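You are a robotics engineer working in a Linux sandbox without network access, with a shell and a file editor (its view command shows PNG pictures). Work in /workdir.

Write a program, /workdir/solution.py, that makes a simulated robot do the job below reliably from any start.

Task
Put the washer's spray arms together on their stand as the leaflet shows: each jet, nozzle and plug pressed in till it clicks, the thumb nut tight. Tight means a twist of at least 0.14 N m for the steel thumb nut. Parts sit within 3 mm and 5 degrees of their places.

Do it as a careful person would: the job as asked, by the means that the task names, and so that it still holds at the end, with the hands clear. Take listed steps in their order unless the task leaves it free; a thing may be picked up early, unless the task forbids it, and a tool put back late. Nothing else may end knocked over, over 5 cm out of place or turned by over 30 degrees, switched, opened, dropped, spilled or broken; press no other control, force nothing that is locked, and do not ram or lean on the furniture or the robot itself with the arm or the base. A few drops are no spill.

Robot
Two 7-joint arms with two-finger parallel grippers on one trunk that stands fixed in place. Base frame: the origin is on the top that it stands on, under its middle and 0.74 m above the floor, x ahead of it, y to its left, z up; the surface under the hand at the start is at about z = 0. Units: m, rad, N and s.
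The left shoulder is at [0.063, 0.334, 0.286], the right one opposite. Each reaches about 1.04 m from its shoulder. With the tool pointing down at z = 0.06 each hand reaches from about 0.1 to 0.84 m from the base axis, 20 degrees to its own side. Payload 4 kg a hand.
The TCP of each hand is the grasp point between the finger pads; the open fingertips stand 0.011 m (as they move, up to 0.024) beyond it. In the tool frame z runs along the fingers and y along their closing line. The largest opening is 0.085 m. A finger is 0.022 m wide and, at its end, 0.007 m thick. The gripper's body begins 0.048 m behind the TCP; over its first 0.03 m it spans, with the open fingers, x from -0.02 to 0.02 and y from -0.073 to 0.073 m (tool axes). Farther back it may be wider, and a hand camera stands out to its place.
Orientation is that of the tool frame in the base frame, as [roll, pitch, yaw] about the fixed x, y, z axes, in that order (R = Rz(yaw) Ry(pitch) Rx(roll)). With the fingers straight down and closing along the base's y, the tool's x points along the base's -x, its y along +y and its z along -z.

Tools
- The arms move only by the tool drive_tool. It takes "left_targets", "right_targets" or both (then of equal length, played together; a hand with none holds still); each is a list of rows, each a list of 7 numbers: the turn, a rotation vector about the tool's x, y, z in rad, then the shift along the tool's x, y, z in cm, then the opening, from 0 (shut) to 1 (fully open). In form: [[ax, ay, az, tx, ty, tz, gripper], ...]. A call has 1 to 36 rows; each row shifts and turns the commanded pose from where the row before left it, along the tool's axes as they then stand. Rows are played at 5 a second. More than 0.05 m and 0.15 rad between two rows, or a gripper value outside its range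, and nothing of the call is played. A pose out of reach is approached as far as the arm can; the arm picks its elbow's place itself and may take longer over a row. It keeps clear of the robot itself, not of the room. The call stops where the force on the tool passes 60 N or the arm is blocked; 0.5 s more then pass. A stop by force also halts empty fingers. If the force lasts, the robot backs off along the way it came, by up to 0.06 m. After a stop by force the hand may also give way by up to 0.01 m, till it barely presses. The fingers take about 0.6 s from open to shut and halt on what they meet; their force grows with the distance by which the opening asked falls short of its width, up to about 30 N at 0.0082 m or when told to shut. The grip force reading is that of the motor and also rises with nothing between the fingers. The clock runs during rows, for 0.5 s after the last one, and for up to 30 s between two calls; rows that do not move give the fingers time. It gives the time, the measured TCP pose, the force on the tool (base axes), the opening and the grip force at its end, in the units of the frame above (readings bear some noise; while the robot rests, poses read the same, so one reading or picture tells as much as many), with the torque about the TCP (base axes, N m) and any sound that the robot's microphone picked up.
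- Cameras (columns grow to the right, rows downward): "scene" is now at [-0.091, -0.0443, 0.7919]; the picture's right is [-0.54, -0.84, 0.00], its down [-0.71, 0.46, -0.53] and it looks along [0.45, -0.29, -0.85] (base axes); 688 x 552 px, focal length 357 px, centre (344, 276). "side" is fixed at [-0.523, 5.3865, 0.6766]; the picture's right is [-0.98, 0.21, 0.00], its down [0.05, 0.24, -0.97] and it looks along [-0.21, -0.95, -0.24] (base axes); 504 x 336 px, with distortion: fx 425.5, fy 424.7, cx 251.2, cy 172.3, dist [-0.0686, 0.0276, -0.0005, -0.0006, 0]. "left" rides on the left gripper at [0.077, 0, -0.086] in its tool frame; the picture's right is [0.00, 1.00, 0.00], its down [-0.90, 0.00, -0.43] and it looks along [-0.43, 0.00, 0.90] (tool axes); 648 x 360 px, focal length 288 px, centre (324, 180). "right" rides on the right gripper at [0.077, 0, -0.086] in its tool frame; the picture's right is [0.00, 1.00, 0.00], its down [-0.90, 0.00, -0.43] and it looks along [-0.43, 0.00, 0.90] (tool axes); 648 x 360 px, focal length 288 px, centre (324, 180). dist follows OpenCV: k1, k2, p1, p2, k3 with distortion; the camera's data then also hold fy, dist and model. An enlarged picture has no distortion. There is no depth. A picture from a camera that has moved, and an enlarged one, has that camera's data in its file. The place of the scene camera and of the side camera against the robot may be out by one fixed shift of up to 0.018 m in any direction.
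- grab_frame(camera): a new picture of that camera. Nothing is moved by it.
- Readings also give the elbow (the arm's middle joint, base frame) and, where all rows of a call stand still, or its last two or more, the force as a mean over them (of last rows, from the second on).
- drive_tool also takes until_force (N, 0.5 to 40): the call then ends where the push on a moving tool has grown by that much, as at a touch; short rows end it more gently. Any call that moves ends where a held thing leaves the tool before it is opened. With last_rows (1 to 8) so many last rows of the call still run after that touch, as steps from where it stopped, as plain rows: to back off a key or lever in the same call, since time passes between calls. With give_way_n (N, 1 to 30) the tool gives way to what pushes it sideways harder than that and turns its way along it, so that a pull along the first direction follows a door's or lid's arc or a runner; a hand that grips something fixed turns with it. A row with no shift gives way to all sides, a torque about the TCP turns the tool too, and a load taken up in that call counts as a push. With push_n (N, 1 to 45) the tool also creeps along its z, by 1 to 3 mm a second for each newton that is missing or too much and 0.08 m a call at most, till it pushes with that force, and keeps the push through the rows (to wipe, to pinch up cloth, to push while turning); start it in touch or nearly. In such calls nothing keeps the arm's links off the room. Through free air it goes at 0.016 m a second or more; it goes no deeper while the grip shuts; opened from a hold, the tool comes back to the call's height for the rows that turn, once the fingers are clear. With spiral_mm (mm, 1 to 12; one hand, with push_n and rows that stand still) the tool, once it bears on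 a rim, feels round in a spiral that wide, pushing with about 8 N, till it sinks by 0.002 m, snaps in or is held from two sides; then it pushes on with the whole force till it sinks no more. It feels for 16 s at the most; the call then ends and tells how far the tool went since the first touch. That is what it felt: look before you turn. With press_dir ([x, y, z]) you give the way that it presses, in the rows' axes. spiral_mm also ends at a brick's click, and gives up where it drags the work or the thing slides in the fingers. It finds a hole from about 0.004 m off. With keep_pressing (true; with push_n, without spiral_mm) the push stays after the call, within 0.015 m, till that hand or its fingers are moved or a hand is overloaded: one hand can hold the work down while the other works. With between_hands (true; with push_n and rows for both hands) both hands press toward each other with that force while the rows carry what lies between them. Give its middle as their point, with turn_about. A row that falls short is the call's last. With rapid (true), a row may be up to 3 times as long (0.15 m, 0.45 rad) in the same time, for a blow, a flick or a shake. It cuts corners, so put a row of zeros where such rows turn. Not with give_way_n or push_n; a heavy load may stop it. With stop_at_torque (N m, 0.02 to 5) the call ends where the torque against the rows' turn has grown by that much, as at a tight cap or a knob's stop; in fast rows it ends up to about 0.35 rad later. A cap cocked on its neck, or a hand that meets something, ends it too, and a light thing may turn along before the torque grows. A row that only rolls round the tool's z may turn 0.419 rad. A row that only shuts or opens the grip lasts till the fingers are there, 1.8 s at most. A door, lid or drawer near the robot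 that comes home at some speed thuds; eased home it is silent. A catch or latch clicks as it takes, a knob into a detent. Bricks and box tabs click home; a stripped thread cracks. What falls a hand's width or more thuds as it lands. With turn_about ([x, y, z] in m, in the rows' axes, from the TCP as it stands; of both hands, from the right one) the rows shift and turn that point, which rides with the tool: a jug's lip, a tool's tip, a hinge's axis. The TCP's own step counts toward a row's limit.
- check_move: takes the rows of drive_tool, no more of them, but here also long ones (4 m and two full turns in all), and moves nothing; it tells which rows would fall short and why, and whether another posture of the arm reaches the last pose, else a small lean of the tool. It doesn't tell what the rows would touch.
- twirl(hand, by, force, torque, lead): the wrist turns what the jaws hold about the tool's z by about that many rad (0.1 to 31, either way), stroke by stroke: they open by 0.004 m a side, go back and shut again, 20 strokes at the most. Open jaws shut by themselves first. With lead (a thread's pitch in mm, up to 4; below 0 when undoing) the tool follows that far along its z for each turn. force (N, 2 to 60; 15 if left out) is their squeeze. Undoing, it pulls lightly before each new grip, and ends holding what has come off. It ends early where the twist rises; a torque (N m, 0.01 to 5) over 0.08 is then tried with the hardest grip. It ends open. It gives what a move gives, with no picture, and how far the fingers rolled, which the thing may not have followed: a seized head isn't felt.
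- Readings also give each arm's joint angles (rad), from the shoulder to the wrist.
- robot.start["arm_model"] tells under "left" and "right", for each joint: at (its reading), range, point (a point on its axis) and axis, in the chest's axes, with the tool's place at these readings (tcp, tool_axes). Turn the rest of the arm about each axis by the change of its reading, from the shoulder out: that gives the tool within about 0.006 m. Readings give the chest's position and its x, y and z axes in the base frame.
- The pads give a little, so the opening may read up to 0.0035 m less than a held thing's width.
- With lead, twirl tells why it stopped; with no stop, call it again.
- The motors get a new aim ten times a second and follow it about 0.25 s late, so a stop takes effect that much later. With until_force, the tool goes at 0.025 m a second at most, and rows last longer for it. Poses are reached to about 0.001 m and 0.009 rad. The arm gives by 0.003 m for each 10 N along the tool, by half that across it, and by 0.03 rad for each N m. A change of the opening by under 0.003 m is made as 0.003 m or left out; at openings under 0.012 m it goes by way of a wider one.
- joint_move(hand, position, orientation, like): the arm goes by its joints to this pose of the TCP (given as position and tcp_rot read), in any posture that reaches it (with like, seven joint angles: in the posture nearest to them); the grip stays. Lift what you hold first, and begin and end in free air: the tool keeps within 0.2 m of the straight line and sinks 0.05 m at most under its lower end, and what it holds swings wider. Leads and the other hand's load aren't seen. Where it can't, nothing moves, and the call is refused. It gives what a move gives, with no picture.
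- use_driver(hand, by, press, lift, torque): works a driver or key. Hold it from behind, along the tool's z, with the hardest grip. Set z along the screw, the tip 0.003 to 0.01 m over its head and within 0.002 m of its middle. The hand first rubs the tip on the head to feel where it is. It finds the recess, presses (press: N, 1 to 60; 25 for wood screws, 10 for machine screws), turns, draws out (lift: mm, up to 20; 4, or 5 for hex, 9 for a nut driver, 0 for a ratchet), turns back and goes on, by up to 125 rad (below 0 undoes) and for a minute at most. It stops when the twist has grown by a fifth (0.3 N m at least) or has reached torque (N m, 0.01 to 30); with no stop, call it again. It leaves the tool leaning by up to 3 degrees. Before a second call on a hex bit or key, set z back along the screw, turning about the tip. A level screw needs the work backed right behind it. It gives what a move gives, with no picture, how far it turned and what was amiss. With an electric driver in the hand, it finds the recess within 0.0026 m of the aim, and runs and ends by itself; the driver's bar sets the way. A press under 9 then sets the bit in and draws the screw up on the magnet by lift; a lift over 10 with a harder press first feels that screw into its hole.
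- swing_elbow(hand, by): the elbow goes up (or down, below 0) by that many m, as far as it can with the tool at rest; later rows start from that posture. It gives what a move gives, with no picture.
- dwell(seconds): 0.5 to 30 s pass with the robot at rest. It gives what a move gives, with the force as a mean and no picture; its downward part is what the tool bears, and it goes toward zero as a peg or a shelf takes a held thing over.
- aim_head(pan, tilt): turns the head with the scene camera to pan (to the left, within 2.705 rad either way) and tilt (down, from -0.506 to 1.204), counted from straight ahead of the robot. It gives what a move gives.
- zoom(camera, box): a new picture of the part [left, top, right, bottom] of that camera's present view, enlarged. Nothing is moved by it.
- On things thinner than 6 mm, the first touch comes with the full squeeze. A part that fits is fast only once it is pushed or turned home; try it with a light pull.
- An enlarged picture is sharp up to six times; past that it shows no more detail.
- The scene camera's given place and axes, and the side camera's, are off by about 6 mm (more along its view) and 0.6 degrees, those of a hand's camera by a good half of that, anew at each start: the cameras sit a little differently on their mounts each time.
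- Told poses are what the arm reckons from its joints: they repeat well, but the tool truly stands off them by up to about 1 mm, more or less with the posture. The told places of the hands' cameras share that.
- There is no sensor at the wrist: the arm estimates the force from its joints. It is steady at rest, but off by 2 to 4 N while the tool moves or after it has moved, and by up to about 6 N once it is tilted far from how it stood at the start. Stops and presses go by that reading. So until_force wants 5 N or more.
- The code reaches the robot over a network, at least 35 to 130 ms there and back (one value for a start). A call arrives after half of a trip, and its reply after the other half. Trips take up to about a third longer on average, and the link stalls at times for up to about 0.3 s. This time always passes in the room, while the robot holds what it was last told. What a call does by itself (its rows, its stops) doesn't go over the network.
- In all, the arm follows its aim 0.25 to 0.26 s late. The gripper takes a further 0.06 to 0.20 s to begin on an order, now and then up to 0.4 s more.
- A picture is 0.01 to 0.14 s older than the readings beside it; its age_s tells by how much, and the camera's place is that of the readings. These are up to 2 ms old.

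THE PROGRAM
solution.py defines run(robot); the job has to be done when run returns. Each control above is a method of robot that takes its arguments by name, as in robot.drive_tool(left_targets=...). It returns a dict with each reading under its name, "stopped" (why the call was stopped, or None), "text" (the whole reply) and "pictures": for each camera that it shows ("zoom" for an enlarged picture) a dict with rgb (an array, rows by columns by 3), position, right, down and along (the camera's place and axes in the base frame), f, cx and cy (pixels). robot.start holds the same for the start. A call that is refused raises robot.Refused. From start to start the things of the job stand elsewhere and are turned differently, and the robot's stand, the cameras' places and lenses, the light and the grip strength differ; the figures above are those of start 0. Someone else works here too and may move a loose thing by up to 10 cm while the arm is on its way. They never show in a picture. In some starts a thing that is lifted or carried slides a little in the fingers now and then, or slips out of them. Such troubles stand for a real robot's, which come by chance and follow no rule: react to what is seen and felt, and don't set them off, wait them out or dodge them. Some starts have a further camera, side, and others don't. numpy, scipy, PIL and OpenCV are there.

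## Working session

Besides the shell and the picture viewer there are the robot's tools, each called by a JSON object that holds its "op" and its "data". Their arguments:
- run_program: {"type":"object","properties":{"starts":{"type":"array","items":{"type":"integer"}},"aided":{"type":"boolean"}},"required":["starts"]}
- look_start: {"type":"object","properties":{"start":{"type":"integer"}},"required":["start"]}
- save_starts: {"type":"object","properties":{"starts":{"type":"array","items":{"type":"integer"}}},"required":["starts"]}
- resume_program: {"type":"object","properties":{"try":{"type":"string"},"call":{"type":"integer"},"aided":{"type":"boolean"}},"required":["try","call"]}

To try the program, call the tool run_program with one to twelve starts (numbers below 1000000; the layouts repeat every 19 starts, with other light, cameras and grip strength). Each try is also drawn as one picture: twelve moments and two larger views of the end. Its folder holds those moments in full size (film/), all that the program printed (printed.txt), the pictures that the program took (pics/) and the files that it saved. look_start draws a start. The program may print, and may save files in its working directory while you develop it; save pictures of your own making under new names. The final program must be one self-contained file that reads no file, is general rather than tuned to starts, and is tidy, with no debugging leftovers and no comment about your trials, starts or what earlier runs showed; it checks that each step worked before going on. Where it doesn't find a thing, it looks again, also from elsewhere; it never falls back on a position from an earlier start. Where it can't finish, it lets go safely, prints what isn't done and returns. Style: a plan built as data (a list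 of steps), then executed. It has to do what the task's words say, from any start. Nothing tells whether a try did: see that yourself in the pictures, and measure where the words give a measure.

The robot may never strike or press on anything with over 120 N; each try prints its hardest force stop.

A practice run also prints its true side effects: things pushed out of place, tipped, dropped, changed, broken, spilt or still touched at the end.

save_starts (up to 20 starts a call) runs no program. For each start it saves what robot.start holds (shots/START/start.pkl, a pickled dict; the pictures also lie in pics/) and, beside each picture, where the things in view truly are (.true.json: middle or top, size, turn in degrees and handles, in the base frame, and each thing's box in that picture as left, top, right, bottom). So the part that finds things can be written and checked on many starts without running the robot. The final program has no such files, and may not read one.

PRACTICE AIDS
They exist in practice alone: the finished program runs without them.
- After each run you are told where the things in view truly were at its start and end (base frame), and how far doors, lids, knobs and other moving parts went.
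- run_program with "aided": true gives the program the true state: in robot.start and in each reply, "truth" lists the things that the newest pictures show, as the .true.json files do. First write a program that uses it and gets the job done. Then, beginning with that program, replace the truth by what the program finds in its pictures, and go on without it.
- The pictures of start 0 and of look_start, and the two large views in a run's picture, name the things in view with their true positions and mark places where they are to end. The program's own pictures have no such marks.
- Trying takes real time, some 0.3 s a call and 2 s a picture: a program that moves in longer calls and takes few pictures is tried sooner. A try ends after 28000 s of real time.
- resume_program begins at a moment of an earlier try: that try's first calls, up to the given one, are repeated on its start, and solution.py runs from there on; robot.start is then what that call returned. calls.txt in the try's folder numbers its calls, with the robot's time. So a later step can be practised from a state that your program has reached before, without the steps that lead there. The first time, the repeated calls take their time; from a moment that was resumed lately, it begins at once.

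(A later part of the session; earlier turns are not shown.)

```bash
cd /workdir; ls; ls dev src; wc -l src/*; cat src/00_head.py src/10_geometry.py src/20_view.py
```

```text
dev
dump.py
pics
runs
shots
solution.py
src
start0
dev:
base0.py
base1.py
build.sh
cal0.py
env.py
fing.py
iktest.py
meas.py
mont.py
noise.py
partfit.py
phys1.py
phys2.py
phys3.py
phys4.py
physbase.py
standfit.py
survey_exp.py
t1.py
tri.py

src:
00_head.py
10_geometry.py
20_view.py
30_solids.py
32_shapes.py
34_fit.py
40_robot_model.py
50_parts.py
52_bench.py
54_detect.py
60_arm.py
   11 src/00_head.py
   92 src/10_geometry.py
  108 src/20_view.py
   98 src/30_solids.py
  106 src/32_shapes.py
  114 src/34_fit.py
  164 src/40_robot_model.py
  136 src/50_parts.py
   89 src/52_bench.py
  146 src/54_detect.py
  215 src/60_arm.py
 1279 total
"""Put the washer's spray arms together on their stand, as the leaflet shows."""
import copy
import functools
import itertools
import math
from collections import namedtuple

import cv2
import numpy as np
from scipy import ndimage
from scipy.spatial.transform import Rotation
# ---------------------------------------------------------------- geometry

UP = np.array([0.0, 0.0, 1.0])
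TOOL_DOWN = np.diag([-1.0, 1.0, -1.0])


def unit(v):
    v = np.asarray(v, float)
    return v / (np.linalg.norm(v, axis=-1, keepdims=True) + 1e-12)


def wrap(angle, period=2 * math.pi):
    return (angle + period / 2) % period - period / 2


def heading(angle):
    return np.array([math.cos(angle), math.sin(angle), 0.0])


def turn(vector):
    """The rotation matrix of a rotation vector."""
    return cv2.Rodrigues(np.asarray(vector, float))[0]


def turn_of(matrix):
    """The rotation vector of a rotation matrix."""
    skew = np.array([matrix[2, 1] - matrix[1, 2], matrix[0, 2] - matrix[2, 0], matrix[1, 0] - matrix[0, 1]]) / 2
    sine, cosine = math.sqrt(skew @ skew), (matrix[0, 0] + matrix[1, 1] + matrix[2, 2] - 1) / 2
    if cosine < -0.99:
        return Rotation.from_matrix(matrix).as_rotvec()
    return skew * (math.atan2(sine, cosine) / sine) if sine > 1e-9 else skew


def about_z(angle):
    c, s = math.cos(angle), math.sin(angle)
    return np.array([[c, -s, 0.0], [s, c, 0.0], [0.0, 0.0, 1.0]])


def about_y(angle):
    c, s = math.cos(angle), math.sin(angle)
    return np.array([[c, 0.0, s], [0.0, 1.0, 0.0], [-s, 0.0, c]])


def tool_axes(yaw, lean=0.0):
    """Fingers down, the camera on the side `yaw`; a positive lean lifts the camera's side."""
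    return about_z(yaw + math.pi) @ TOOL_DOWN @ about_y(lean)


class Pose:
    """A frame: its origin p and its axes, the columns of R."""

    def __init__(self, p=(0.0, 0.0, 0.0), R=None):
        self.p = np.array(p, float)
        self.R = np.eye(3) if R is None else R

    def __mul__(self, other):
        return Pose(self.p + self.R @ other.p, self.R @ other.R)

    def inverse(self):
        return Pose(-self.R.T @ self.p, self.R.T)

    def out(self, points):
        """Points of this frame, in the parent frame."""
        return np.asarray(points, float) @ self.R.T + self.p

    def into(self, points):
        """Points of the parent frame, in this frame."""
        return (np.asarray(points, float) - self.p) @ self.R

    def shifted(self, shift):
        return Pose(self.p + shift, self.R)

    def raised(self, height):
        return self.shifted(height * UP)

    def at_height(self, z):
        return self.raised(z - self.p[2])

    @property
    def yaw(self):
        return math.atan2(self.R[1, 0], self.R[0, 0])


def flat_pose(x, y, yaw=0.0, z=0.0):
    return Pose((x, y, z), about_z(yaw))


def axis_pose(origin, axis):
    """A frame whose z runs along `axis`, and whose y is level."""
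    z = unit(axis)
    y = unit(np.cross(UP, z)) if abs(z[2]) < 0.9999 else np.array([0.0, 1.0, 0.0])
    return Pose(origin, np.column_stack([np.cross(y, z), y, z]))
# ---------------------------------------------------------------- pictures

CAMERA_MOUNT = Pose((0.077, 0.0, -0.086), np.column_stack(
    [(0.0, 1.0, 0.0), unit((-0.903, 0.0, -0.43)), unit((-0.43, 0.0, 0.903))]))


def told_pose(picture):
    """A picture's camera frame as the robot tells it: x right, y down, z along the view."""
    u, _, vt = np.linalg.svd(np.column_stack([picture["right"], picture["down"], picture["along"]]))
    return Pose(picture["position"], u @ vt)


class View:
    """A picture, the camera that took it, and the solids that screen a part of the room from it."""

    def __init__(self, picture, eye, screen=None):
        self.rgb = np.asarray(picture["rgb"])[..., :3].astype(np.float32)
        self.height, self.width = self.rgb.shape[:2]
        self.f = float(picture["f"])
        self.centre = np.array([picture["cx"], picture["cy"]], float) - 0.5
        self.eye, self.screen = eye, screen
        self.smooth = cv2.GaussianBlur(self.rgb, (0, 0), 0.8)
        self.log = np.log(self.smooth + 6.0)
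        grain = np.median(np.linalg.norm(self.smooth[::3, 2:] - self.smooth[::3, :-2], axis=2)) / 2
        self.faint = max(2.0, 2.2 * float(grain))
        self.fields = {}

    def pixels(self, points):
        local = self.eye.into(points)
        return self.centre + self.f * local[..., :2] / np.maximum(local[..., 2:], 1e-3)

    def rays(self, pixels):
        flat = (np.asarray(pixels, float) - self.centre) / self.f
        return np.concatenate([flat, np.ones_like(flat[..., :1])], -1) @ self.eye.R.T

    def on_plane(self, pixels, z):
        rays = self.rays(pixels)
        return self.eye.p + rays * (z - self.eye.p[2]) / np.minimum(rays[..., 2:], -1e-3)

    def holds(self, pixels, border=1.0):
        u, v = pixels[..., 0], pixels[..., 1]
        return (u >= border) & (u <= self.width - 1 - border) & (v >= border) & (v <= self.height - 1 - border)

    def pixel_size(self, point):
        """The length in the room that one pixel spans at that point."""
        return float(self.eye.into(point)[2]) / self.f

    def sample(self, image, pixels, border=cv2.BORDER_REPLICATE):
        """The values of an image of this view at pixels given as rows by columns by 2."""
        pixels = np.clip(pixels, -1e4, 1e4).astype(np.float32)
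        return cv2.remap(image, pixels[..., 0], pixels[..., 1], cv2.INTER_LINEAR, borderMode=border)

    def cover(self, solids):
        """The mask of the pixels in which any of the solids shows."""
        mask = np.zeros((self.height, self.width), np.uint8)
        for solid in solids:
            points = corners(solid)
            depths = self.eye.into(points)[:, 2] - 0.01
            ahead, behind = points[depths > 0], points[depths <= 0]
            if len(ahead):
                shares = depths[depths > 0, None] / (depths[depths > 0, None] - depths[depths <= 0])
                cuts = ahead[:, None] + shares[..., None] * (behind - ahead[:, None])
                outline = self.pixels(np.vstack([ahead, cuts.reshape(-1, 3)]))
                cv2.fillConvexPoly(mask, cv2.convexHull(np.round(np.clip(outline, -3e4, 3e4)).astype(np.int32)), 1)
        return mask > 0

    def seen_from(self, frame, screen):
        """This view with its camera given in another frame."""
        view = copy.copy(self)
        view.eye, view.screen = frame.inverse() * self.eye, screen
        return view

    def edge_field(self, blur):
        """The edges' directions, as cosine and sine of the doubled angle, smeared over about `blur` pixels;
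        and the scale of that image."""
        level = max(0, round(math.log2(max(blur, 1.0) / 2.0)))
        if level not in self.fields:
            scale = 0.5 ** level
            small = cv2.resize(self.smooth, None, fx=scale, fy=scale, interpolation=cv2.INTER_AREA)
            gx, gy = (cv2.Sobel(small, cv2.CV_32F, dx, 1 - dx) / 8 for dx in (1, 0))
            xx, xy, yy = (gx * gx).sum(2), (gx * gy).sum(2), (gy * gy).sum(2)
            field = np.dstack([xx - yy, 2 * xy]) / (xx + yy + (2 * self.faint) ** 2)[..., None]
            self.fields[level] = cv2.GaussianBlur(field, (0, 0), 0.9), scale
        return self.fields[level]


class Chart:
    """A level grid of square cells; rows run along x, columns along y."""

    def __init__(self, low, high, cell):
        self.low, self.cell = np.array(low[:2], float), cell
        self.shape = tuple(np.maximum(np.ceil((np.array(high[:2]) - self.low) / cell), 1).astype(int))

    def points(self, z):
        return self.place(np.stack(np.indices(self.shape), -1), z)

    def cells(self, points):
        return np.clip(np.round((points[..., :2] - self.low) / self.cell).astype(int), 0, np.array(self.shape) - 1)

    def place(self, cells, z):
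        xy = self.low + self.cell * np.asarray(cells, float)
        return np.concatenate([xy, np.full_like(xy[..., :1], z)], -1)


def shades(log_rgb):
    """Brightness, red against blue, and green against both, of colours given as logarithms."""
    red, green, blue = np.moveaxis(log_rgb, -1, 0)
    return (red + green + blue) / 3, red - blue, green - (red + blue) / 2
```

```bash
cd /workdir; cat src/30_solids.py src/32_shapes.py src/34_fit.py
```

```text
# ---------------------------------------------------------------- solids

Solid = namedtuple("Solid", "pose half is_round margin")


def block(frame, low, high, margin=0.0):
    """A box between two corners of a frame."""
    low, high = np.array(low, float), np.array(high, float)
    return Solid(Pose(frame.out((low + high) / 2), frame.R), np.abs(high - low) / 2, False, margin)


def drum(frame, radius, bottom, top, margin=0.0):
    """A cylinder round a frame's z."""
    centre = frame.out((0.0, 0.0, (bottom + top) / 2))
    return Solid(Pose(centre, frame.R), np.array([radius, radius, (top - bottom) / 2]), True, margin)


def rod(a, b, radius, margin=0.0):
    a, b = np.array(a, float), np.array(b, float)
    return drum(axis_pose(a, b - a), radius, 0.0, np.linalg.norm(b - a), margin)


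def moved(solids, frame, margin=0.0):
    return [solid._replace(pose=frame * solid.pose, margin=solid.margin + margin) for solid in solids]


def corners(solid):
    """Points whose convex hull is the solid."""
    if solid.is_round:
        rim = [(math.cos(a), math.sin(a)) for a in np.arange(16) * math.pi / 8]
    else:
        rim = list(itertools.product((-1, 1), repeat=2))
    return solid.pose.out(np.array([(x, y, z) for x, y in rim for z in (-1, 1)]) * solid.half)


def surface(solid, spacing):
    """Points spread over the surface of a solid."""
    ticks = [np.linspace(-h, h, max(2, math.ceil(2 * h / spacing) + 1)) for h in solid.half]
    if solid.is_round:
        radius = solid.half[0]
        angles = np.linspace(0, 2 * math.pi, max(8, math.ceil(2 * math.pi * radius / spacing)), endpoint=False)
        points = [(radius * math.cos(a), radius * math.sin(a), z) for a in angles for z in ticks[2]]
        points += [(0.0, 0.0, ticks[2][0]), (0.0, 0.0, ticks[2][-1])]
    else:
        points = np.stack(np.meshgrid(*ticks), -1).reshape(-1, 3)
        points = points[np.isclose(np.abs(points), solid.half).any(1)]
    return solid.pose.out(points)


class Solids:
    """A set of solids, to measure distances to and to test lines of sight against."""

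    def __init__(self, solids):
        self.members = list(solids)
        self.origins = np.array([s.pose.p for s in solids]).reshape(-1, 3)
        self.axes = np.array([s.pose.R for s in solids]).reshape(-1, 3, 3)
        self.halves = np.array([s.half for s in solids]).reshape(-1, 3)
        self.is_round = np.array([s.is_round for s in solids], bool)
        self.margins = np.array([s.margin for s in solids])

    def distances(self, points, which=slice(None)):
        """Solids by points: the distance between them, less the solid's margin."""
        local = (points[None] - self.origins[which, None]) @ self.axes[which]
        over = np.abs(local) - self.halves[which, None]
        is_round = self.is_round[which]
        radial = np.hypot(local[is_round, :, 0], local[is_round, :, 1]) - self.halves[which][is_round, :1]
        over[is_round, :, 0], over[is_round, :, 1] = radial, -1.0
        outside = np.maximum(over, 0.0)
        depth = np.minimum(np.maximum(np.maximum(over[..., 0], over[..., 1]), over[..., 2]), 0.0)
        return np.sqrt(np.einsum("ijk,ijk->ij", outside, outside)) + depth - self.margins[which, None]

    def clearance(self, points, radii=0.0, enough=0.03):
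        """The least gap between balls and the solids; no more than `enough` is told."""
        middle = (points.min(0) + points.max(0)) / 2
        reach = (np.linalg.norm(points - middle, axis=1) + radii).max()
        near = self.distances(middle[None])[:, 0] < reach + enough
        return min(enough, (self.distances(points, near) - radii).min()) if near.any() else enough

    def hide(self, eye, points, grow=0.0):
        """Which of the points cannot be seen from `eye`."""
        rays = np.reshape(points, (-1, 3)) - eye
        hidden = np.zeros(len(rays), bool)
        offsets, sizes = self.origins - eye, np.linalg.norm(self.halves, axis=1) + abs(grow)
        shares = np.clip(offsets @ rays.T / np.sum(rays * rays, 1), 0.0, 1.0)
        misses = np.sum(offsets * offsets, 1)[:, None] - shares * (2 * offsets @ rays.T - shares * np.sum(rays * rays, 1))
        for index in np.flatnonzero((misses < sizes[:, None] ** 2).any(1)):
            axes, half = self.axes[index], self.halves[index] + grow
            start, ray = -offsets[index] @ axes, rays @ axes + 1e-12
            first, second = (-half - start) / ray, (half - start) / ray
            enter, leave = np.minimum(first, second), np.maximum(first, second)
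            if self.is_round[index]:
                a, b = ray[:, 0] ** 2 + ray[:, 1] ** 2, ray[:, :2] @ start[:2]
                square = b * b - a * (start[:2] @ start[:2] - half[0] ** 2)
                root = np.sign(square) * np.sqrt(np.abs(square))
                enter[:, :2], leave[:, :2] = ((-b - root) / a)[:, None], ((-b + root) / a)[:, None]
            enter = np.maximum(np.maximum(enter[:, 0], enter[:, 1]), np.maximum(enter[:, 2], 0.0))
            hidden |= enter < np.minimum(np.minimum(leave[:, 0], leave[:, 1]), np.minimum(leave[:, 2], 1.0))
        return hidden.reshape(np.shape(points)[:-1])
# ---------------------------------------------------------------- shapes, as the edges that a camera sees


class Shape:
    """Creases (point, tangent and the normals of the two faces that meet there), cones round upright axes
    (x, y, r0, z0, r1, z1) and solids that stand in for the body where it hides things."""

    def __init__(self, creases=(), cones=(), solids=(), spacing=0.001):
        self.creases = np.array(creases, float).reshape(-1, 4, 3)
        self.cones, self.solids, self.spacing = list(cones), list(solids), spacing

    def __add__(self, other):
        return Shape(np.vstack([self.creases, other.creases]), self.cones + other.cones,
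                     self.solids + other.solids, min(self.spacing, other.spacing))

    def at(self, frame):
        creases = self.creases @ frame.R.T
        creases[:, 0] += frame.p
        cones = [(*frame.out((x, y, 0.0))[:2], r0, z0 + frame.p[2], r1, z1 + frame.p[2])
                 for x, y, r0, z0, r1, z1 in self.cones]
        return Shape(creases, cones, moved(self.solids, frame), self.spacing)

    def edges(self, eye):
        """Points, tangents and weights of the edges that show from `eye`."""
        points, tangents, first, second = self.creases.transpose(1, 0, 2)
        sight = unit(eye - points)
        facing = np.sort([np.sum(sight * first, 1), np.sum(sight * second, 1)], axis=0)
        weights = np.where(facing[0] < 0, 1.0, 0.7 * np.minimum(1 - np.sum(first * second, 1), 1.0))
        found = [np.column_stack([points, tangents, weights])[facing[1] > 0.02]]
        for x, y, r0, z0, r1, z1 in self.cones:
            level, length = math.hypot(eye[0] - x, eye[1] - y), math.hypot(r1 - r0, z1 - z0)
            cosine = (r0 + (r1 - r0) * (eye[2] - z0) / (z1 - z0)) / max(level, 1e-9)
            if abs(cosine) < 0.95:
                steps = ticks(length, self.spacing)[:, None]
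                for side in (1, -1):
                    outward = heading(math.atan2(eye[1] - y, eye[0] - x) + side * math.acos(cosine))
                    a, b = (x, y, z0) + r0 * outward, (x, y, z1) + r1 * outward
                    found.append(np.hstack([a + steps * (b - a), np.tile([*unit(b - a), 1.0], (len(steps), 1))]))
        found = np.vstack(found)
        if self.solids:
            lifted = found[:, :3] + 0.0005 * unit(eye - found[:, :3])
            found = found[~Solids(self.solids).hide(eye, lifted, -0.0003)]
        return found[:, :3], found[:, 3:6], found[:, 6]


def ticks(length, spacing):
    """The middles of equal pieces of a length, as shares of it."""
    count = max(1, round(length / spacing))
    return (np.arange(count) + 0.5) / count


def lathe(profile, spacing=0.001, solid=True):
    """A turned shape; the profile's (r, z) in mm run outward along the bottom, up, and inward along the top."""
    profile = np.array(profile, float) / 1000
    runs = unit(np.diff(profile, axis=0))
    creases, cones, solids = [], [], []
    for (r, z), before, after in zip(profile[1:-1], runs[:-1], runs[1:]):
        if before[0] * after[1] - before[1] * after[0] > 0.2:
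            for angle in 2 * math.pi * ticks(2 * math.pi * r, min(spacing, r / 2.5)):
                outward = heading(angle)
                creases.append([r * outward + z * UP, heading(angle + math.pi / 2),
                                before[1] * outward - before[0] * UP, after[1] * outward - after[0] * UP])
    for (r0, z0), (r1, z1) in zip(profile, profile[1:]):
        if z1 > z0:
            cones.append((0.0, 0.0, r0, z0, r1, z1))
            solids.append(drum(Pose(), min(r0, r1), z0, z1))
    return Shape(creases, cones, solids if solid else (), spacing)


def bore(x, y, z, radius, spacing=0.001):
    """The rim of a hole in a level face; sizes in mm."""
    rim = lathe([(radius + 1, z), (radius, z), (radius, z - 1)], spacing)
    return rim.at(Pose((x / 1000, y / 1000, 0.0)))


def line(a, b, spacing=0.001, first=UP, second=-UP):
    """A straight crease between two points in mm; without normals it shows from every side."""
    a, b = np.array(a, float) / 1000, np.array(b, float) / 1000
    steps = ticks(np.linalg.norm(b - a), spacing)
    return Shape([[a + step * (b - a), unit(b - a), first, second] for step in steps], spacing=spacing)


def prism(corners, bottom, top, spacing=0.003, chamfer=0.0):
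    """The edges of an upright prism over corners in mm that run anticlockwise."""
    corners = np.array([(x, y, 0.0) for x, y in corners])
    runs = np.roll(corners, -1, axis=0) - corners
    outwards = unit(np.cross(runs, UP))
    shape = Shape(spacing=spacing)
    for corner, run, outward, before in zip(corners, runs, outwards, np.roll(outwards, 1, axis=0)):
        faces = [(0.0, bottom, -UP, outward), (0.0, top, outward, UP)]
        if chamfer:
            low, high = unit(outward - UP), unit(outward + UP)
            faces = [(0.0, bottom + chamfer, low, outward), (0.0, top - chamfer, outward, high), (chamfer, top, high, UP)]
        for inset, z, first, second in faces:
            start = corner - inset * outward + z * UP
            shape += line(start, start + run, spacing, first, second)
        if np.cross(before, outward)[2] > 0.6:
            shape += line(corner + bottom * UP, corner + top * UP, spacing, before, outward)
    return shape


def rounded(length, width, radius, pieces=5):
    """The corners of a rectangle with rounded corners, anticlockwise."""
    return [(sx * (length / 2 - radius) + radius * math.cos(a), sy * (width / 2 - radius) + radius * math.sin(a))
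            for quarter, (sx, sy) in enumerate(((1, 1), (-1, 1), (-1, -1), (1, -1)))
            for a in (quarter + np.linspace(0, 1, pieces + 1)) * math.pi / 2]
# ---------------------------------------------------------------- fitting shapes to pictures

Fit = namedtuple("Fit", "pose support seen doubt")


def freedom(shift, rotation=(0.0, 0.0, 0.0), axes=np.eye(3)):
    """How far a pose may be off along and about three axes, as the columns of a matrix of twists."""
    twists = np.zeros((6, 6))
    twists[:3, :3], twists[3:, 3:] = axes * shift, axes * rotation
    return twists


def twisted(pose, twist):
    return Pose(pose.p + twist[:3], turn(twist[3:]) @ pose.R)


def visible_edges(shape, pose, view, screen):
    """The edge points in a view: their places, pixels, normals in the picture and weights; and the share in view."""
    points, tangents, weights = shape.edges(pose.into(view.eye.p))
    points = pose.out(points)
    pixels = view.pixels(points)
    runs = view.pixels(points + 0.0005 * tangents @ pose.R.T) - pixels
    keep = view.holds(pixels, 3.0) & (view.eye.into(points)[:, 2] > 0.02)
    for solids in (view.screen, screen):
        if solids is not None and keep.any():
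            keep[keep] = ~solids.hide(view.eye.p, points[keep] + 0.001 * unit(view.eye.p - points[keep]))
    lengths = np.linalg.norm(runs, axis=1) * np.maximum(view.eye.into(points)[:, 2], 0.02) / view.f / 0.0005
    weights = weights * np.minimum(lengths, 1.0)
    normals = unit(runs[keep])[:, ::-1] * (1.0, -1.0)
    return points[keep], pixels[keep], normals, weights[keep], weights[keep].sum() / (weights.sum() + 1e-9)


def edge_candidates(view, pixels, normals, reach):
    """Offsets along each normal at which the colour changes sharply, and how much each counts (0 to 1)."""
    offsets = np.arange(-reach - 2.0, reach + 3.0)
    middles = pixels[:, None] + offsets[:, None] * normals[:, None]
    along = normals[:, None, ::-1] * (1.0, -1.0)
    profiles = sum(view.sample(view.smooth, middles + k * along) for k in (-1.5, 0.0, 1.5)) / 3
    slopes = np.linalg.norm(profiles[:, 2:] - profiles[:, :-2], axis=2) / 2
    before, here, after = slopes[:, :-2], slopes[:, 1:-1], slopes[:, 2:]
    is_peak = (here >= before) & (here > after)
    places = offsets[2:-2] + 0.5 * (before - after) / np.minimum(before - 2 * here + after, -1e-6) * is_peak
    strengths = here ** 4 / (here ** 4 + view.faint ** 4) * is_peak
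    return places, strengths * np.sqrt(here / (ndimage.maximum_filter1d(here, 9, axis=1) + 1e-6))


def fit(sights, pose, twists, screen=None, start=None, reaches=(8, 4, 3, 2)):
    """The pose near `pose` in which the shapes lie best on their views' edges; `sights` pairs shapes and views.
    Also tells the share of the edges that were found, the share that was in view and the covariance left."""
    now = start or pose
    state = np.linalg.lstsq(twists, np.concatenate([now.p - pose.p, turn_of(now.R @ pose.R.T)]), rcond=None)[0]
    for reach in reaches:
        rows, seen = [], 0.0
        for shape, view in sights:
            points, pixels, normals, weights, share = visible_edges(shape, now, view, screen)
            seen = max(seen, share)
            if len(points) < 4:
                continue
            motions = twists[:3].T[:, None] + np.cross(twists[3:].T[:, None], points - now.p)
            slopes = np.einsum("kni,ni->nk", view.pixels(points + 0.01 * motions) - pixels, normals) / 0.01
            noise = math.hypot(0.4, 0.00006 / view.pixel_size(points.mean(0)))
            rows.append((slopes, *edge_candidates(view, pixels, normals, reach), weights,
                         np.full(len(points), noise), np.full(len(points), 1 / (1 + weights.sum() / 60))))
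        if not rows:
            return Fit(now, 0.0, 0.0, twists @ twists.T)
        slopes, places, strengths, weights, noise, thinning = (np.concatenate(column) for column in zip(*rows))
        step, every = np.zeros(len(state)), np.arange(len(slopes))
        for width in np.geomspace(0.6 * reach, 0.3 * reach, 4):
            misses = places - (slopes @ step)[:, None]
            merits = strengths * np.exp(-0.5 * (misses / np.maximum(width, 1.5 * noise)[:, None]) ** 2)
            best = merits.argmax(1)
            trust = merits[every, best] * weights * thinning / noise ** 2
            knowledge = slopes.T @ (slopes * trust[:, None]) + np.eye(len(state))
            step = np.linalg.solve(knowledge, slopes.T @ (trust * places[every, best]) - state)
        state += step
        now = twisted(pose, twists @ state)
    support = float(merits[every, best] @ weights / weights.sum())
    return Fit(now, support, seen, twists @ np.linalg.solve(knowledge, twists.T))


def lattice(reach, step, axes=np.eye(3)):
    """Shifts on a grid that reaches so far along each of three axes."""
    ticks_along = [step * np.arange(-math.floor(r / step + 0.5), math.floor(r / step + 0.5) + 1) for r in reach]
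    return np.stack(np.meshgrid(*ticks_along), -1).reshape(-1, 3) @ axes.T


def scan(shape, poses, views, reach, step, screen=None, axes=np.eye(3), count=1):
    """The few of the poses, each shifted over a grid, whose edges agree best with the views', best first."""
    shifts, found = lattice(reach, step, axes), []
    for pose in poses:
        scores, total = np.zeros(len(shifts)), 1e-9
        for view in views:
            points, _, normals, weights, _ = visible_edges(shape, pose, view, screen)
            if len(points) < 4:
                continue
            stride = math.ceil(len(points) / 200)
            points, normals, weights = points[::stride], normals[::stride], stride * weights[::stride]
            field, scale = view.edge_field(step / view.pixel_size(points.mean(0)))
            pixels = (view.pixels(points + shifts[:, None]) + 0.5) * scale - 0.5
            doubled = np.column_stack([normals[:, 0] ** 2 - normals[:, 1] ** 2, 2 * normals[:, 0] * normals[:, 1]])
            scores += np.einsum("kni,ni->k", view.sample(field, pixels, cv2.BORDER_CONSTANT), doubled * weights[:, None])
            total += weights.sum()
        for _ in range(count):
            best = scores.argmax()
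            found.append((scores[best] / total, pose.shifted(shifts[best])))
            scores[np.linalg.norm(shifts - shifts[best], axis=1) < 2.5 * step] = -1e9
    return [pose for _, pose in sorted(found, key=lambda entry: -entry[0])[:count]]


def best_fit(shape, starts, views, twists, screen=None, reaches=(6, 4, 3, 2), prior=None):
    """The best supported of the fits from several starts; each is its own prior unless one is given."""
    sights = [(shape, view) for view in views]
    fits = [fit(sights, prior or start, twists, screen, start, reaches) for start in starts]
    return max(fits, key=lambda result: result.support * min(result.seen, 0.5))
```

```bash
cd /workdir; cat src/40_robot_model.py src/50_parts.py
```

```text
# ---------------------------------------------------------------- the robot's shape and kinematics

WIDEST = 0.085
PAD_HALF_WIDTH, PAD_THICKNESS, PAD_LENGTH = 0.011, 0.007, 0.0375
LINK_RADII = (0.056, 0.052, 0.048)


def fingertip(opening):
    """How far the fingertips stand beyond the TCP."""
    return math.sqrt(0.05715 ** 2 - (opening / 2 - 0.0057) ** 2) - 0.0328


def finger_solids(opening):
    tip, inner, tool = fingertip(opening), opening / 2, Pose()
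    solids = []
    for side in (1, -1):
        solids += [block(tool, (-PAD_HALF_WIDTH, side * inner, tip - PAD_LENGTH),
                         (PAD_HALF_WIDTH, side * (inner + PAD_THICKNESS), tip)),
                   block(tool, (-0.0085, side * (inner + PAD_THICKNESS), tip - PAD_LENGTH),
                         (0.0085, side * (inner + 0.0135), tip - 0.0065))]
    return solids


def palm_solids(opening):
    """The finger links and the palm, in the tool's frame."""
    tip, inner, tool = fingertip(opening), opening / 2, Pose()
    solids = [block(tool, (-0.019, -0.04, -0.1), (0.019, 0.04, -0.062)),
              block(tool, (-0.019, -0.02, -0.062), (0.019, 0.02, -0.046))]
    for side in (1, -1):
        hinge, knee = (0.0, side * (inner + 0.008), tip - 0.043), (0.0, side * (inner + 0.025), tip - 0.052)
        knuckle = (0.0, side * (0.057 + 0.11 * opening), -0.062 - 0.25 * opening)
        for a, b, half_width in ((hinge, knee, 0.0135), (knee, knuckle, 0.0135),
                                 (knuckle, (0.0, side * 0.03, -0.088), 0.008),
                                 (hinge, (0.0, side * 0.0127, -0.083), 0.0195)):
            length = np.linalg.norm(np.subtract(b, a))
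            along = unit(np.subtract(b, a))
            frame = Pose(a, np.column_stack([(1.0, 0.0, 0.0), np.cross(along, (1.0, 0.0, 0.0)), along]))
            solids.append(block(frame, (-half_width, -0.006, -0.005), (half_width, 0.006, length + 0.005)))
    return solids


def wrist_solids():
    """The gripper's body, and the cameras and the box that stand out from it, in the tool's frame."""
    tool = Pose()
    return [drum(tool, 0.039, -0.2, -0.098),
            block(tool, (-0.056, -0.019, -0.118), (-0.031, 0.019, -0.08)),
            block(CAMERA_MOUNT, (-0.015, -0.014, -0.027), (0.015, 0.014, -0.001)),
            rod((0.037, 0.0, -0.118), (0.07, 0.0, -0.103), 0.007),
            block(tool, (0.036, -0.046, -0.166), (0.081, 0.046, -0.134))]


@functools.lru_cache(maxsize=None)
def hand_balls(opening_mm):
    """The hand as clusters of (points, radius) in the tool's frame: fingers, palm and wrist."""
    opening = opening_mm / 1000
    return [(np.vstack([surface(solid, spacing) for solid in solids]), radius)
            for solids, spacing, radius in ((finger_solids(opening), 0.0075, 0.0),
                                            (palm_solids(opening), 0.014, 0.002),
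                                            (wrist_solids(), 0.018, 0.004))]


class Chain:
    """The kinematics of one arm."""

    def __init__(self, model, chest):
        self.axes = unit(model["axis"]) @ chest.R.T
        self.points = chest.out(model["point"])
        self.zero = np.array(model["at"])
        self.limits = np.array(model["range"])
        self.tool = chest * Pose(model["tcp"], Rotation.from_matrix(np.transpose(model["tool_axes"])).as_matrix())
        self.shoulder = self.points[1]
        self.upper, self.fore, self.hand = np.linalg.norm(
            np.diff([self.shoulder, self.points[3], self.points[5], self.tool.p], axis=0), axis=1)

    def forward(self, joints):
        """The tool's pose, the joints' places and the Jacobian."""
        R, shift, axes, points = np.eye(3), np.zeros(3), np.empty((7, 3)), np.empty((7, 3))
        for i, angle in enumerate(joints - self.zero):
            axes[i], points[i] = R @ self.axes[i], shift + R @ self.points[i]
            R = R @ turn(self.axes[i] * angle)
            shift = points[i] - R @ self.points[i]
        tool = Pose(shift, R) * self.tool
        return tool, points, np.vstack([np.cross(axes, tool.p - points).T, axes.T])

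    def follow(self, joints, goal):
        """The joints after the least motion that brings the tool to a pose close by, and the joints' places.
        None where that leads out of reach or to a joint's end."""
        for _ in range(8):
            tool, points, jacobian = self.forward(joints)
            error = np.concatenate([goal.p - tool.p, turn_of(goal.R @ tool.R.T)])
            if np.abs(error).max() < 0.002:
                return joints, points
            step = jacobian.T @ np.linalg.solve(jacobian @ jacobian.T + 2e-4 * np.eye(6), error)
            step *= min(1.0, 0.3 / np.abs(step).max())
            slack = np.minimum(joints + step - self.limits[:, 0], self.limits[:, 1] - joints - step)
            before = np.minimum(joints - self.limits[:, 0], self.limits[:, 1] - joints)
            if np.any((slack < 0.03) & (slack < before - 0.01)):
                return None
            joints = joints + step
        return None

    def elbow_up(self, pose):
        """Elbow, wrist and how far the joints are from their ends (rad), with the elbow as high as it goes."""
        wrist = pose.p - self.hand * pose.R[:, 2]
        span = np.linalg.norm(wrist - self.shoulder)
        cosine = (span ** 2 - self.upper ** 2 - self.fore ** 2) / (2 * self.upper * self.fore)
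        if abs(cosine) >= 1:
            return None, wrist, -1.0
        bend, line = math.acos(cosine), (wrist - self.shoulder) / span
        elbow = (self.shoulder + line * self.upper * (self.upper + self.fore * cosine) / span
                 + unit(UP - line * line[2]) * self.upper * self.fore * math.sin(bend) / span)
        wrist_bend = math.acos(np.clip(unit(wrist - elbow) @ pose.R[:, 2], -1, 1))
        return elbow, wrist, min(self.limits[3, 1] - bend, bend - 0.2, self.limits[5, 1] - wrist_bend)

    def swivel(self, joints):
        """How far the elbow is swung from its highest place, in m."""
        tool, points, _ = self.forward(joints)
        elbow = self.elbow_up(tool)[0]
        return 0.0 if elbow is None else float(np.linalg.norm(elbow - points[3]))

    def links(self, elbow, wrist, pose):
        """Upper arm, forearm and wrist as (from, to, radius)."""
        flange = pose.out((0.0, 0.0, -0.2))
        return list(zip((self.shoulder, elbow, wrist), (elbow, wrist, flange), LINK_RADII))


def link_balls(links):
    steps = np.linspace(0.0, 1.0, 9)[:, None]
    return (np.vstack([a + steps * (b - a) for a, b, _ in links]),
            np.repeat([radius for _, _, radius in links], len(steps)))


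def yaw_and_lean(pose):
    return math.atan2(pose.R[0, 1], -pose.R[1, 1]), math.atan2(pose.R[2, 0], -pose.R[2, 2])


def straight(start, goal, step=0.045, angle=0.14):
    """Poses along the straight way to a goal."""
    shift, rotation = goal.p - start.p, turn_of(start.R.T @ goal.R)
    count = max(1, math.ceil(np.linalg.norm(shift) / step), math.ceil(np.linalg.norm(rotation) / angle))
    return [Pose(start.p + shift * k / count, start.R @ turn(rotation * k / count)) for k in range(1, count + 1)]


def sweep(start, goal, long_way, pivot, righted):
    """Poses from start to goal that turn about the upright the short or the long way round,
    straight or in an arc about `pivot`, and `righted` with the fingers down halfway."""
    (yaw0, lean0), (yaw1, lean1) = yaw_and_lean(start), yaw_and_lean(goal)
    swing = wrap(yaw1 - yaw0)
    swing -= long_way * math.copysign(2 * math.pi, swing)
    rolls = [turn_of(tool_axes(y, lean).T @ pose.R) for y, lean, pose in ((yaw0, lean0, start), (yaw1, lean1, goal))]
    t = np.linspace(0.0, 1.0, 121)
    points = start.p + t[:, None] * (goal.p - start.p)
    if pivot is not None:
        a, b = (complex(*(pose.p - pivot)[:2]) for pose in (start, goal))
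        arc = a * np.exp(t * np.log(b / a))
        points[:, 0], points[:, 1] = pivot[0] + arc.real, pivot[1] + arc.imag
    leans = np.interp(t, (0, 0.3, 0.7, 1), (lean0, 0, 0, lean1)) if righted else lean0 + t * (lean1 - lean0)
    rows = np.maximum(np.linalg.norm(np.diff(points, axis=0), axis=1) / 0.046,
                      np.hypot(np.diff(leans), (abs(swing) + np.linalg.norm(rolls[1] - rolls[0])) * t[1]) / 0.142)
    rows = np.concatenate([[0.0], np.cumsum(rows + 1e-9)])
    marks = np.interp(np.linspace(0, rows[-1], math.ceil(rows[-1]) + 1)[1:], rows, t)
    return [Pose([np.interp(m, t, points[:, k]) for k in range(3)],
                 tool_axes(yaw0 + m * swing, np.interp(m, t, leans)) @ turn((1 - m) * rolls[0] + m * rolls[1]))
            for m in marks]
# ---------------------------------------------------------------- the stand and the parts (sizes in mm)

PLATE_TOP, FLANGE_TOP, SPINDLE_TOP = 0.006, 0.024, 0.1175
PLATE_HALF = np.array([0.104, 0.134])
SADDLES = ((106.0, 24.8, 33.7, 43.6, 0.0), (82.8, 18.7, 79.4, 88.8, math.pi / 2))


def box(low, high):
    return block(Pose(), np.array(low) / 1000, np.array(high) / 1000)


def saddle(distance, half_width, seat, top, yaw):
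    """A fork that holds a spray arm, across the y axis and then turned by `yaw`."""
    ear = [(half_width, top - 2), (half_width - 2, top), (half_width - 3.7, top), (half_width - 5.7, top - 2),
           (half_width - 5.7, seat)]
    shape = prism([(-half_width, 6), (half_width, 6), *ear, *[(-x, y) for x, y in ear[::-1]]], -5.65, 5.65, 0.003)
    shape.solids = [box((-half_width, 6, -5.65), (half_width, seat, 5.65))] + [
        box((side * half_width, seat, -5.65), (side * (half_width - 5.7), top, 5.65)) for side in (1, -1)]
    return shape.at(flat_pose(0, 0, yaw) * Pose((0.0, distance / 1000, 0.0), turn((math.pi / 2, 0.0, 0.0))))


def stand_shape():
    shape = prism(rounded(208, 267.5, 1, 1), 0, 6, 0.005)
    shape.solids = [box((-104, -134, 0), (104, 134, 6))]
    shape += lathe([(24, 6), (24, 10), (20, 10), (20, 24), (7, 24), (7, 102), (4, 106), (4, 116.5), (3, 117.5),
                    (0, 117.5)], 0.002)
    for *sizes, yaw in SADDLES:
        shape += saddle(*sizes, yaw) + saddle(*sizes, yaw + math.pi)
    return shape


def leaflet_shape():
    """The leaflet's outline and frame lines, from the middle of its foot; it leans back toward x."""
    shape = Shape()
    for (y0, z0), (y1, z1) in (
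            *[((-210, z), (210, z)) for z in (0, 297)], *[((y, 0), (y, 297)) for y in (-210, 210)],
            *[((-202, z), (202, z)) for z in (93, 181)], ((0, 8), (0, 265)),
            *[((y, 93), (y, 265)) for y in (-101, 101)]):
        shape += line((0, y0, z0), (0, y1, z1), 0.008)
    shape.solids = [box((0, -210, -6), (30, 210, 297))]
    shape = shape.at(Pose((0.0, 0.0, 0.006), about_y(math.radians(30.3))))
    shape.solids += [box((60, -210, 0), (193, 210, 100)), box((110, -210, 100), (193, 210, 190))]
    return shape


def pad_shape(opening):
    """The edges of the finger pads that the hand's own camera sees."""
    inner, tip = 500 * opening + 3.6 * opening, 1000 * fingertip(opening)
    base, shape = tip - 37.5, Shape()
    for side in (1, -1):
        for (x0, y0, z0), (x1, y1, z1) in (
                ((11, 6.65, base + 1), (11, 6.65, tip - 8)), ((11, 1.55, base + 1), (11, 1.55, tip - 5)),
                ((11, 2, base), (11, 6, base)), ((9.4, 1, tip - 1), (9.4, 6, tip - 1)),
                ((-11, 0, base + 3), (-11, 0, tip - 7)), ((-6, 0, tip), (6, 0, tip)),
                ((10, 1.55, base), (-10, 1.55, base))):
            shape += line((x0, side * (inner + y0), z0), (x1, side * (inner + y1), z1), 0.0007)
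    return shape


class Kind:
    """A sort of part. Its form is a washer or a bar, with the origin under its middle, or a peg, with the origin
    in its shoulder, the head up and the stem down."""

    def __init__(self, name, form, colour, shape, radius, height, **sizes):
        self.name, self.form, self.colour, self.shape = name, form, colour, shape
        self.radius, self.height = radius / 1000, height / 1000
        self.stem = sizes.get("stem", 0.0) / 1000
        self.half_length = sizes.get("half_length", radius) / 1000
        self.barrel = sizes.get("barrel", height) / 1000
        self.holes = [side * x / 1000 for x in sizes.get("holes", ()) for side in (1, -1)]
        self.points = np.vstack([surface(solid, 0.008) for solid in shape.solids])


def washer(name, colour, radius, height, hole, outer_chamfer, inner_chamfer):
    shape = lathe([(hole, 0), (radius - outer_chamfer, 0), (radius, outer_chamfer), (radius, height - outer_chamfer),
                   (radius - outer_chamfer, height), (hole + inner_chamfer, height), (hole, height - inner_chamfer),
                   (hole, 0)], 0.0015)
    shape.solids = [drum(Pose(), radius / 1000, 0.0, (height - inner_chamfer) / 1000)]
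    return Kind(name, "washer", colour, shape, radius, height)


def bar(name, colour, length, width, height, corner, holes, hole_radius, hub):
    shape = prism(rounded(length, width, corner), 0, height, 0.004) + hub
    shape.solids.append(box((1 - length / 2, -width / 2, 0), (length / 2 - 1, width / 2, height)))
    for x in holes:
        shape += bore(x, 0, height, hole_radius) + bore(-x, 0, height, hole_radius)
    return Kind(name, "bar", colour, shape, width / 2, height, half_length=length / 2, holes=holes)


def peg(name, colour, radius, barrel, crown, height, stem_radius, stem):
    shape = lathe([(0, -stem), (stem_radius - 1.3, -stem), (stem_radius, 1.9 - stem), (stem_radius, 0), (radius, 0),
                   (radius, barrel), (crown, height), (0, height)], 0.0007)
    return Kind(name, "peg", colour, shape, radius, height, stem=stem, barrel=barrel)


STAND, LEAFLET = stand_shape(), leaflet_shape()
RING = washer("bearing ring", "green", 18, 10, 7.5, 0.7, 1.1)
SLEEVE = washer("spacer sleeve", "black", 12.9, 22, 7.5, 0.5, 1.0)
BUSH = washer("brass bush", "yellow", 13.95, 8, 7.5, 0.5, 1.0)
NUT = washer("thumb nut", "steel", 14.7, 15, 4.25, 0.7, 0.6)
WASH_ARM = bar("wash arm", "steel", 340, 35.9, 18, 12, (154, 122, 90, 55), 4.65, lathe(
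    [(16.3, 18), (16.3, 23.4), (15.7, 24), (8.7, 24), (7.7, 23), (7.7, 20)], 0.002))
RINSE_ARM = bar("rinse arm", "grey", 250, 24, 16, 8, (106, 58), 3.7, bore(0, 0, 16, 7.3))
PLUG = peg("black end plug", "black", 8.8, 12.5, 7.3, 14.05, 4.4, 10)
ORANGE_JET = peg("orange jet", "orange", 8.42, 11.1, 5.4, 15.1, 4.4, 10)
BLUE_JET = peg("blue jet", "blue", 8.42, 11.1, 5.4, 15.1, 4.4, 10)
NOZZLE = peg("red nozzle", "red", 6.88, 10.5, 4.0, 13.95, 3.4, 9)
KINDS = (WASH_ARM, RINSE_ARM, RING, SLEEVE, BUSH, NUT, PLUG, ORANGE_JET, BLUE_JET, NOZZLE)


class Thing:
    """A part at a pose, and how well the pictures bore that out."""

    def __init__(self, kind, pose, merit=1.0):
        self.kind, self.pose, self.merit = kind, pose, merit

    @property
    def middle(self):
        return self.pose.out((0.0, 0.0, self.kind.height / 2))

    @property
    def axis(self):
        return self.pose.R[:, 2]

    @property
    def is_lying(self):
        return abs(self.axis[2]) < 0.7

    def solids(self, margin=0.0):
        return moved(self.kind.shape.solids, self.pose, margin)


def resting(kind, middle, axis, level):
    """The pose of a part that rests at a level with its middle over a point; its axis is level, up or down."""
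    height = kind.radius if abs(axis[2]) < 0.7 else kind.height / 2
    return axis_pose(np.array([middle[0], middle[1], level + height]) - np.array(axis) * kind.height / 2, axis)
```

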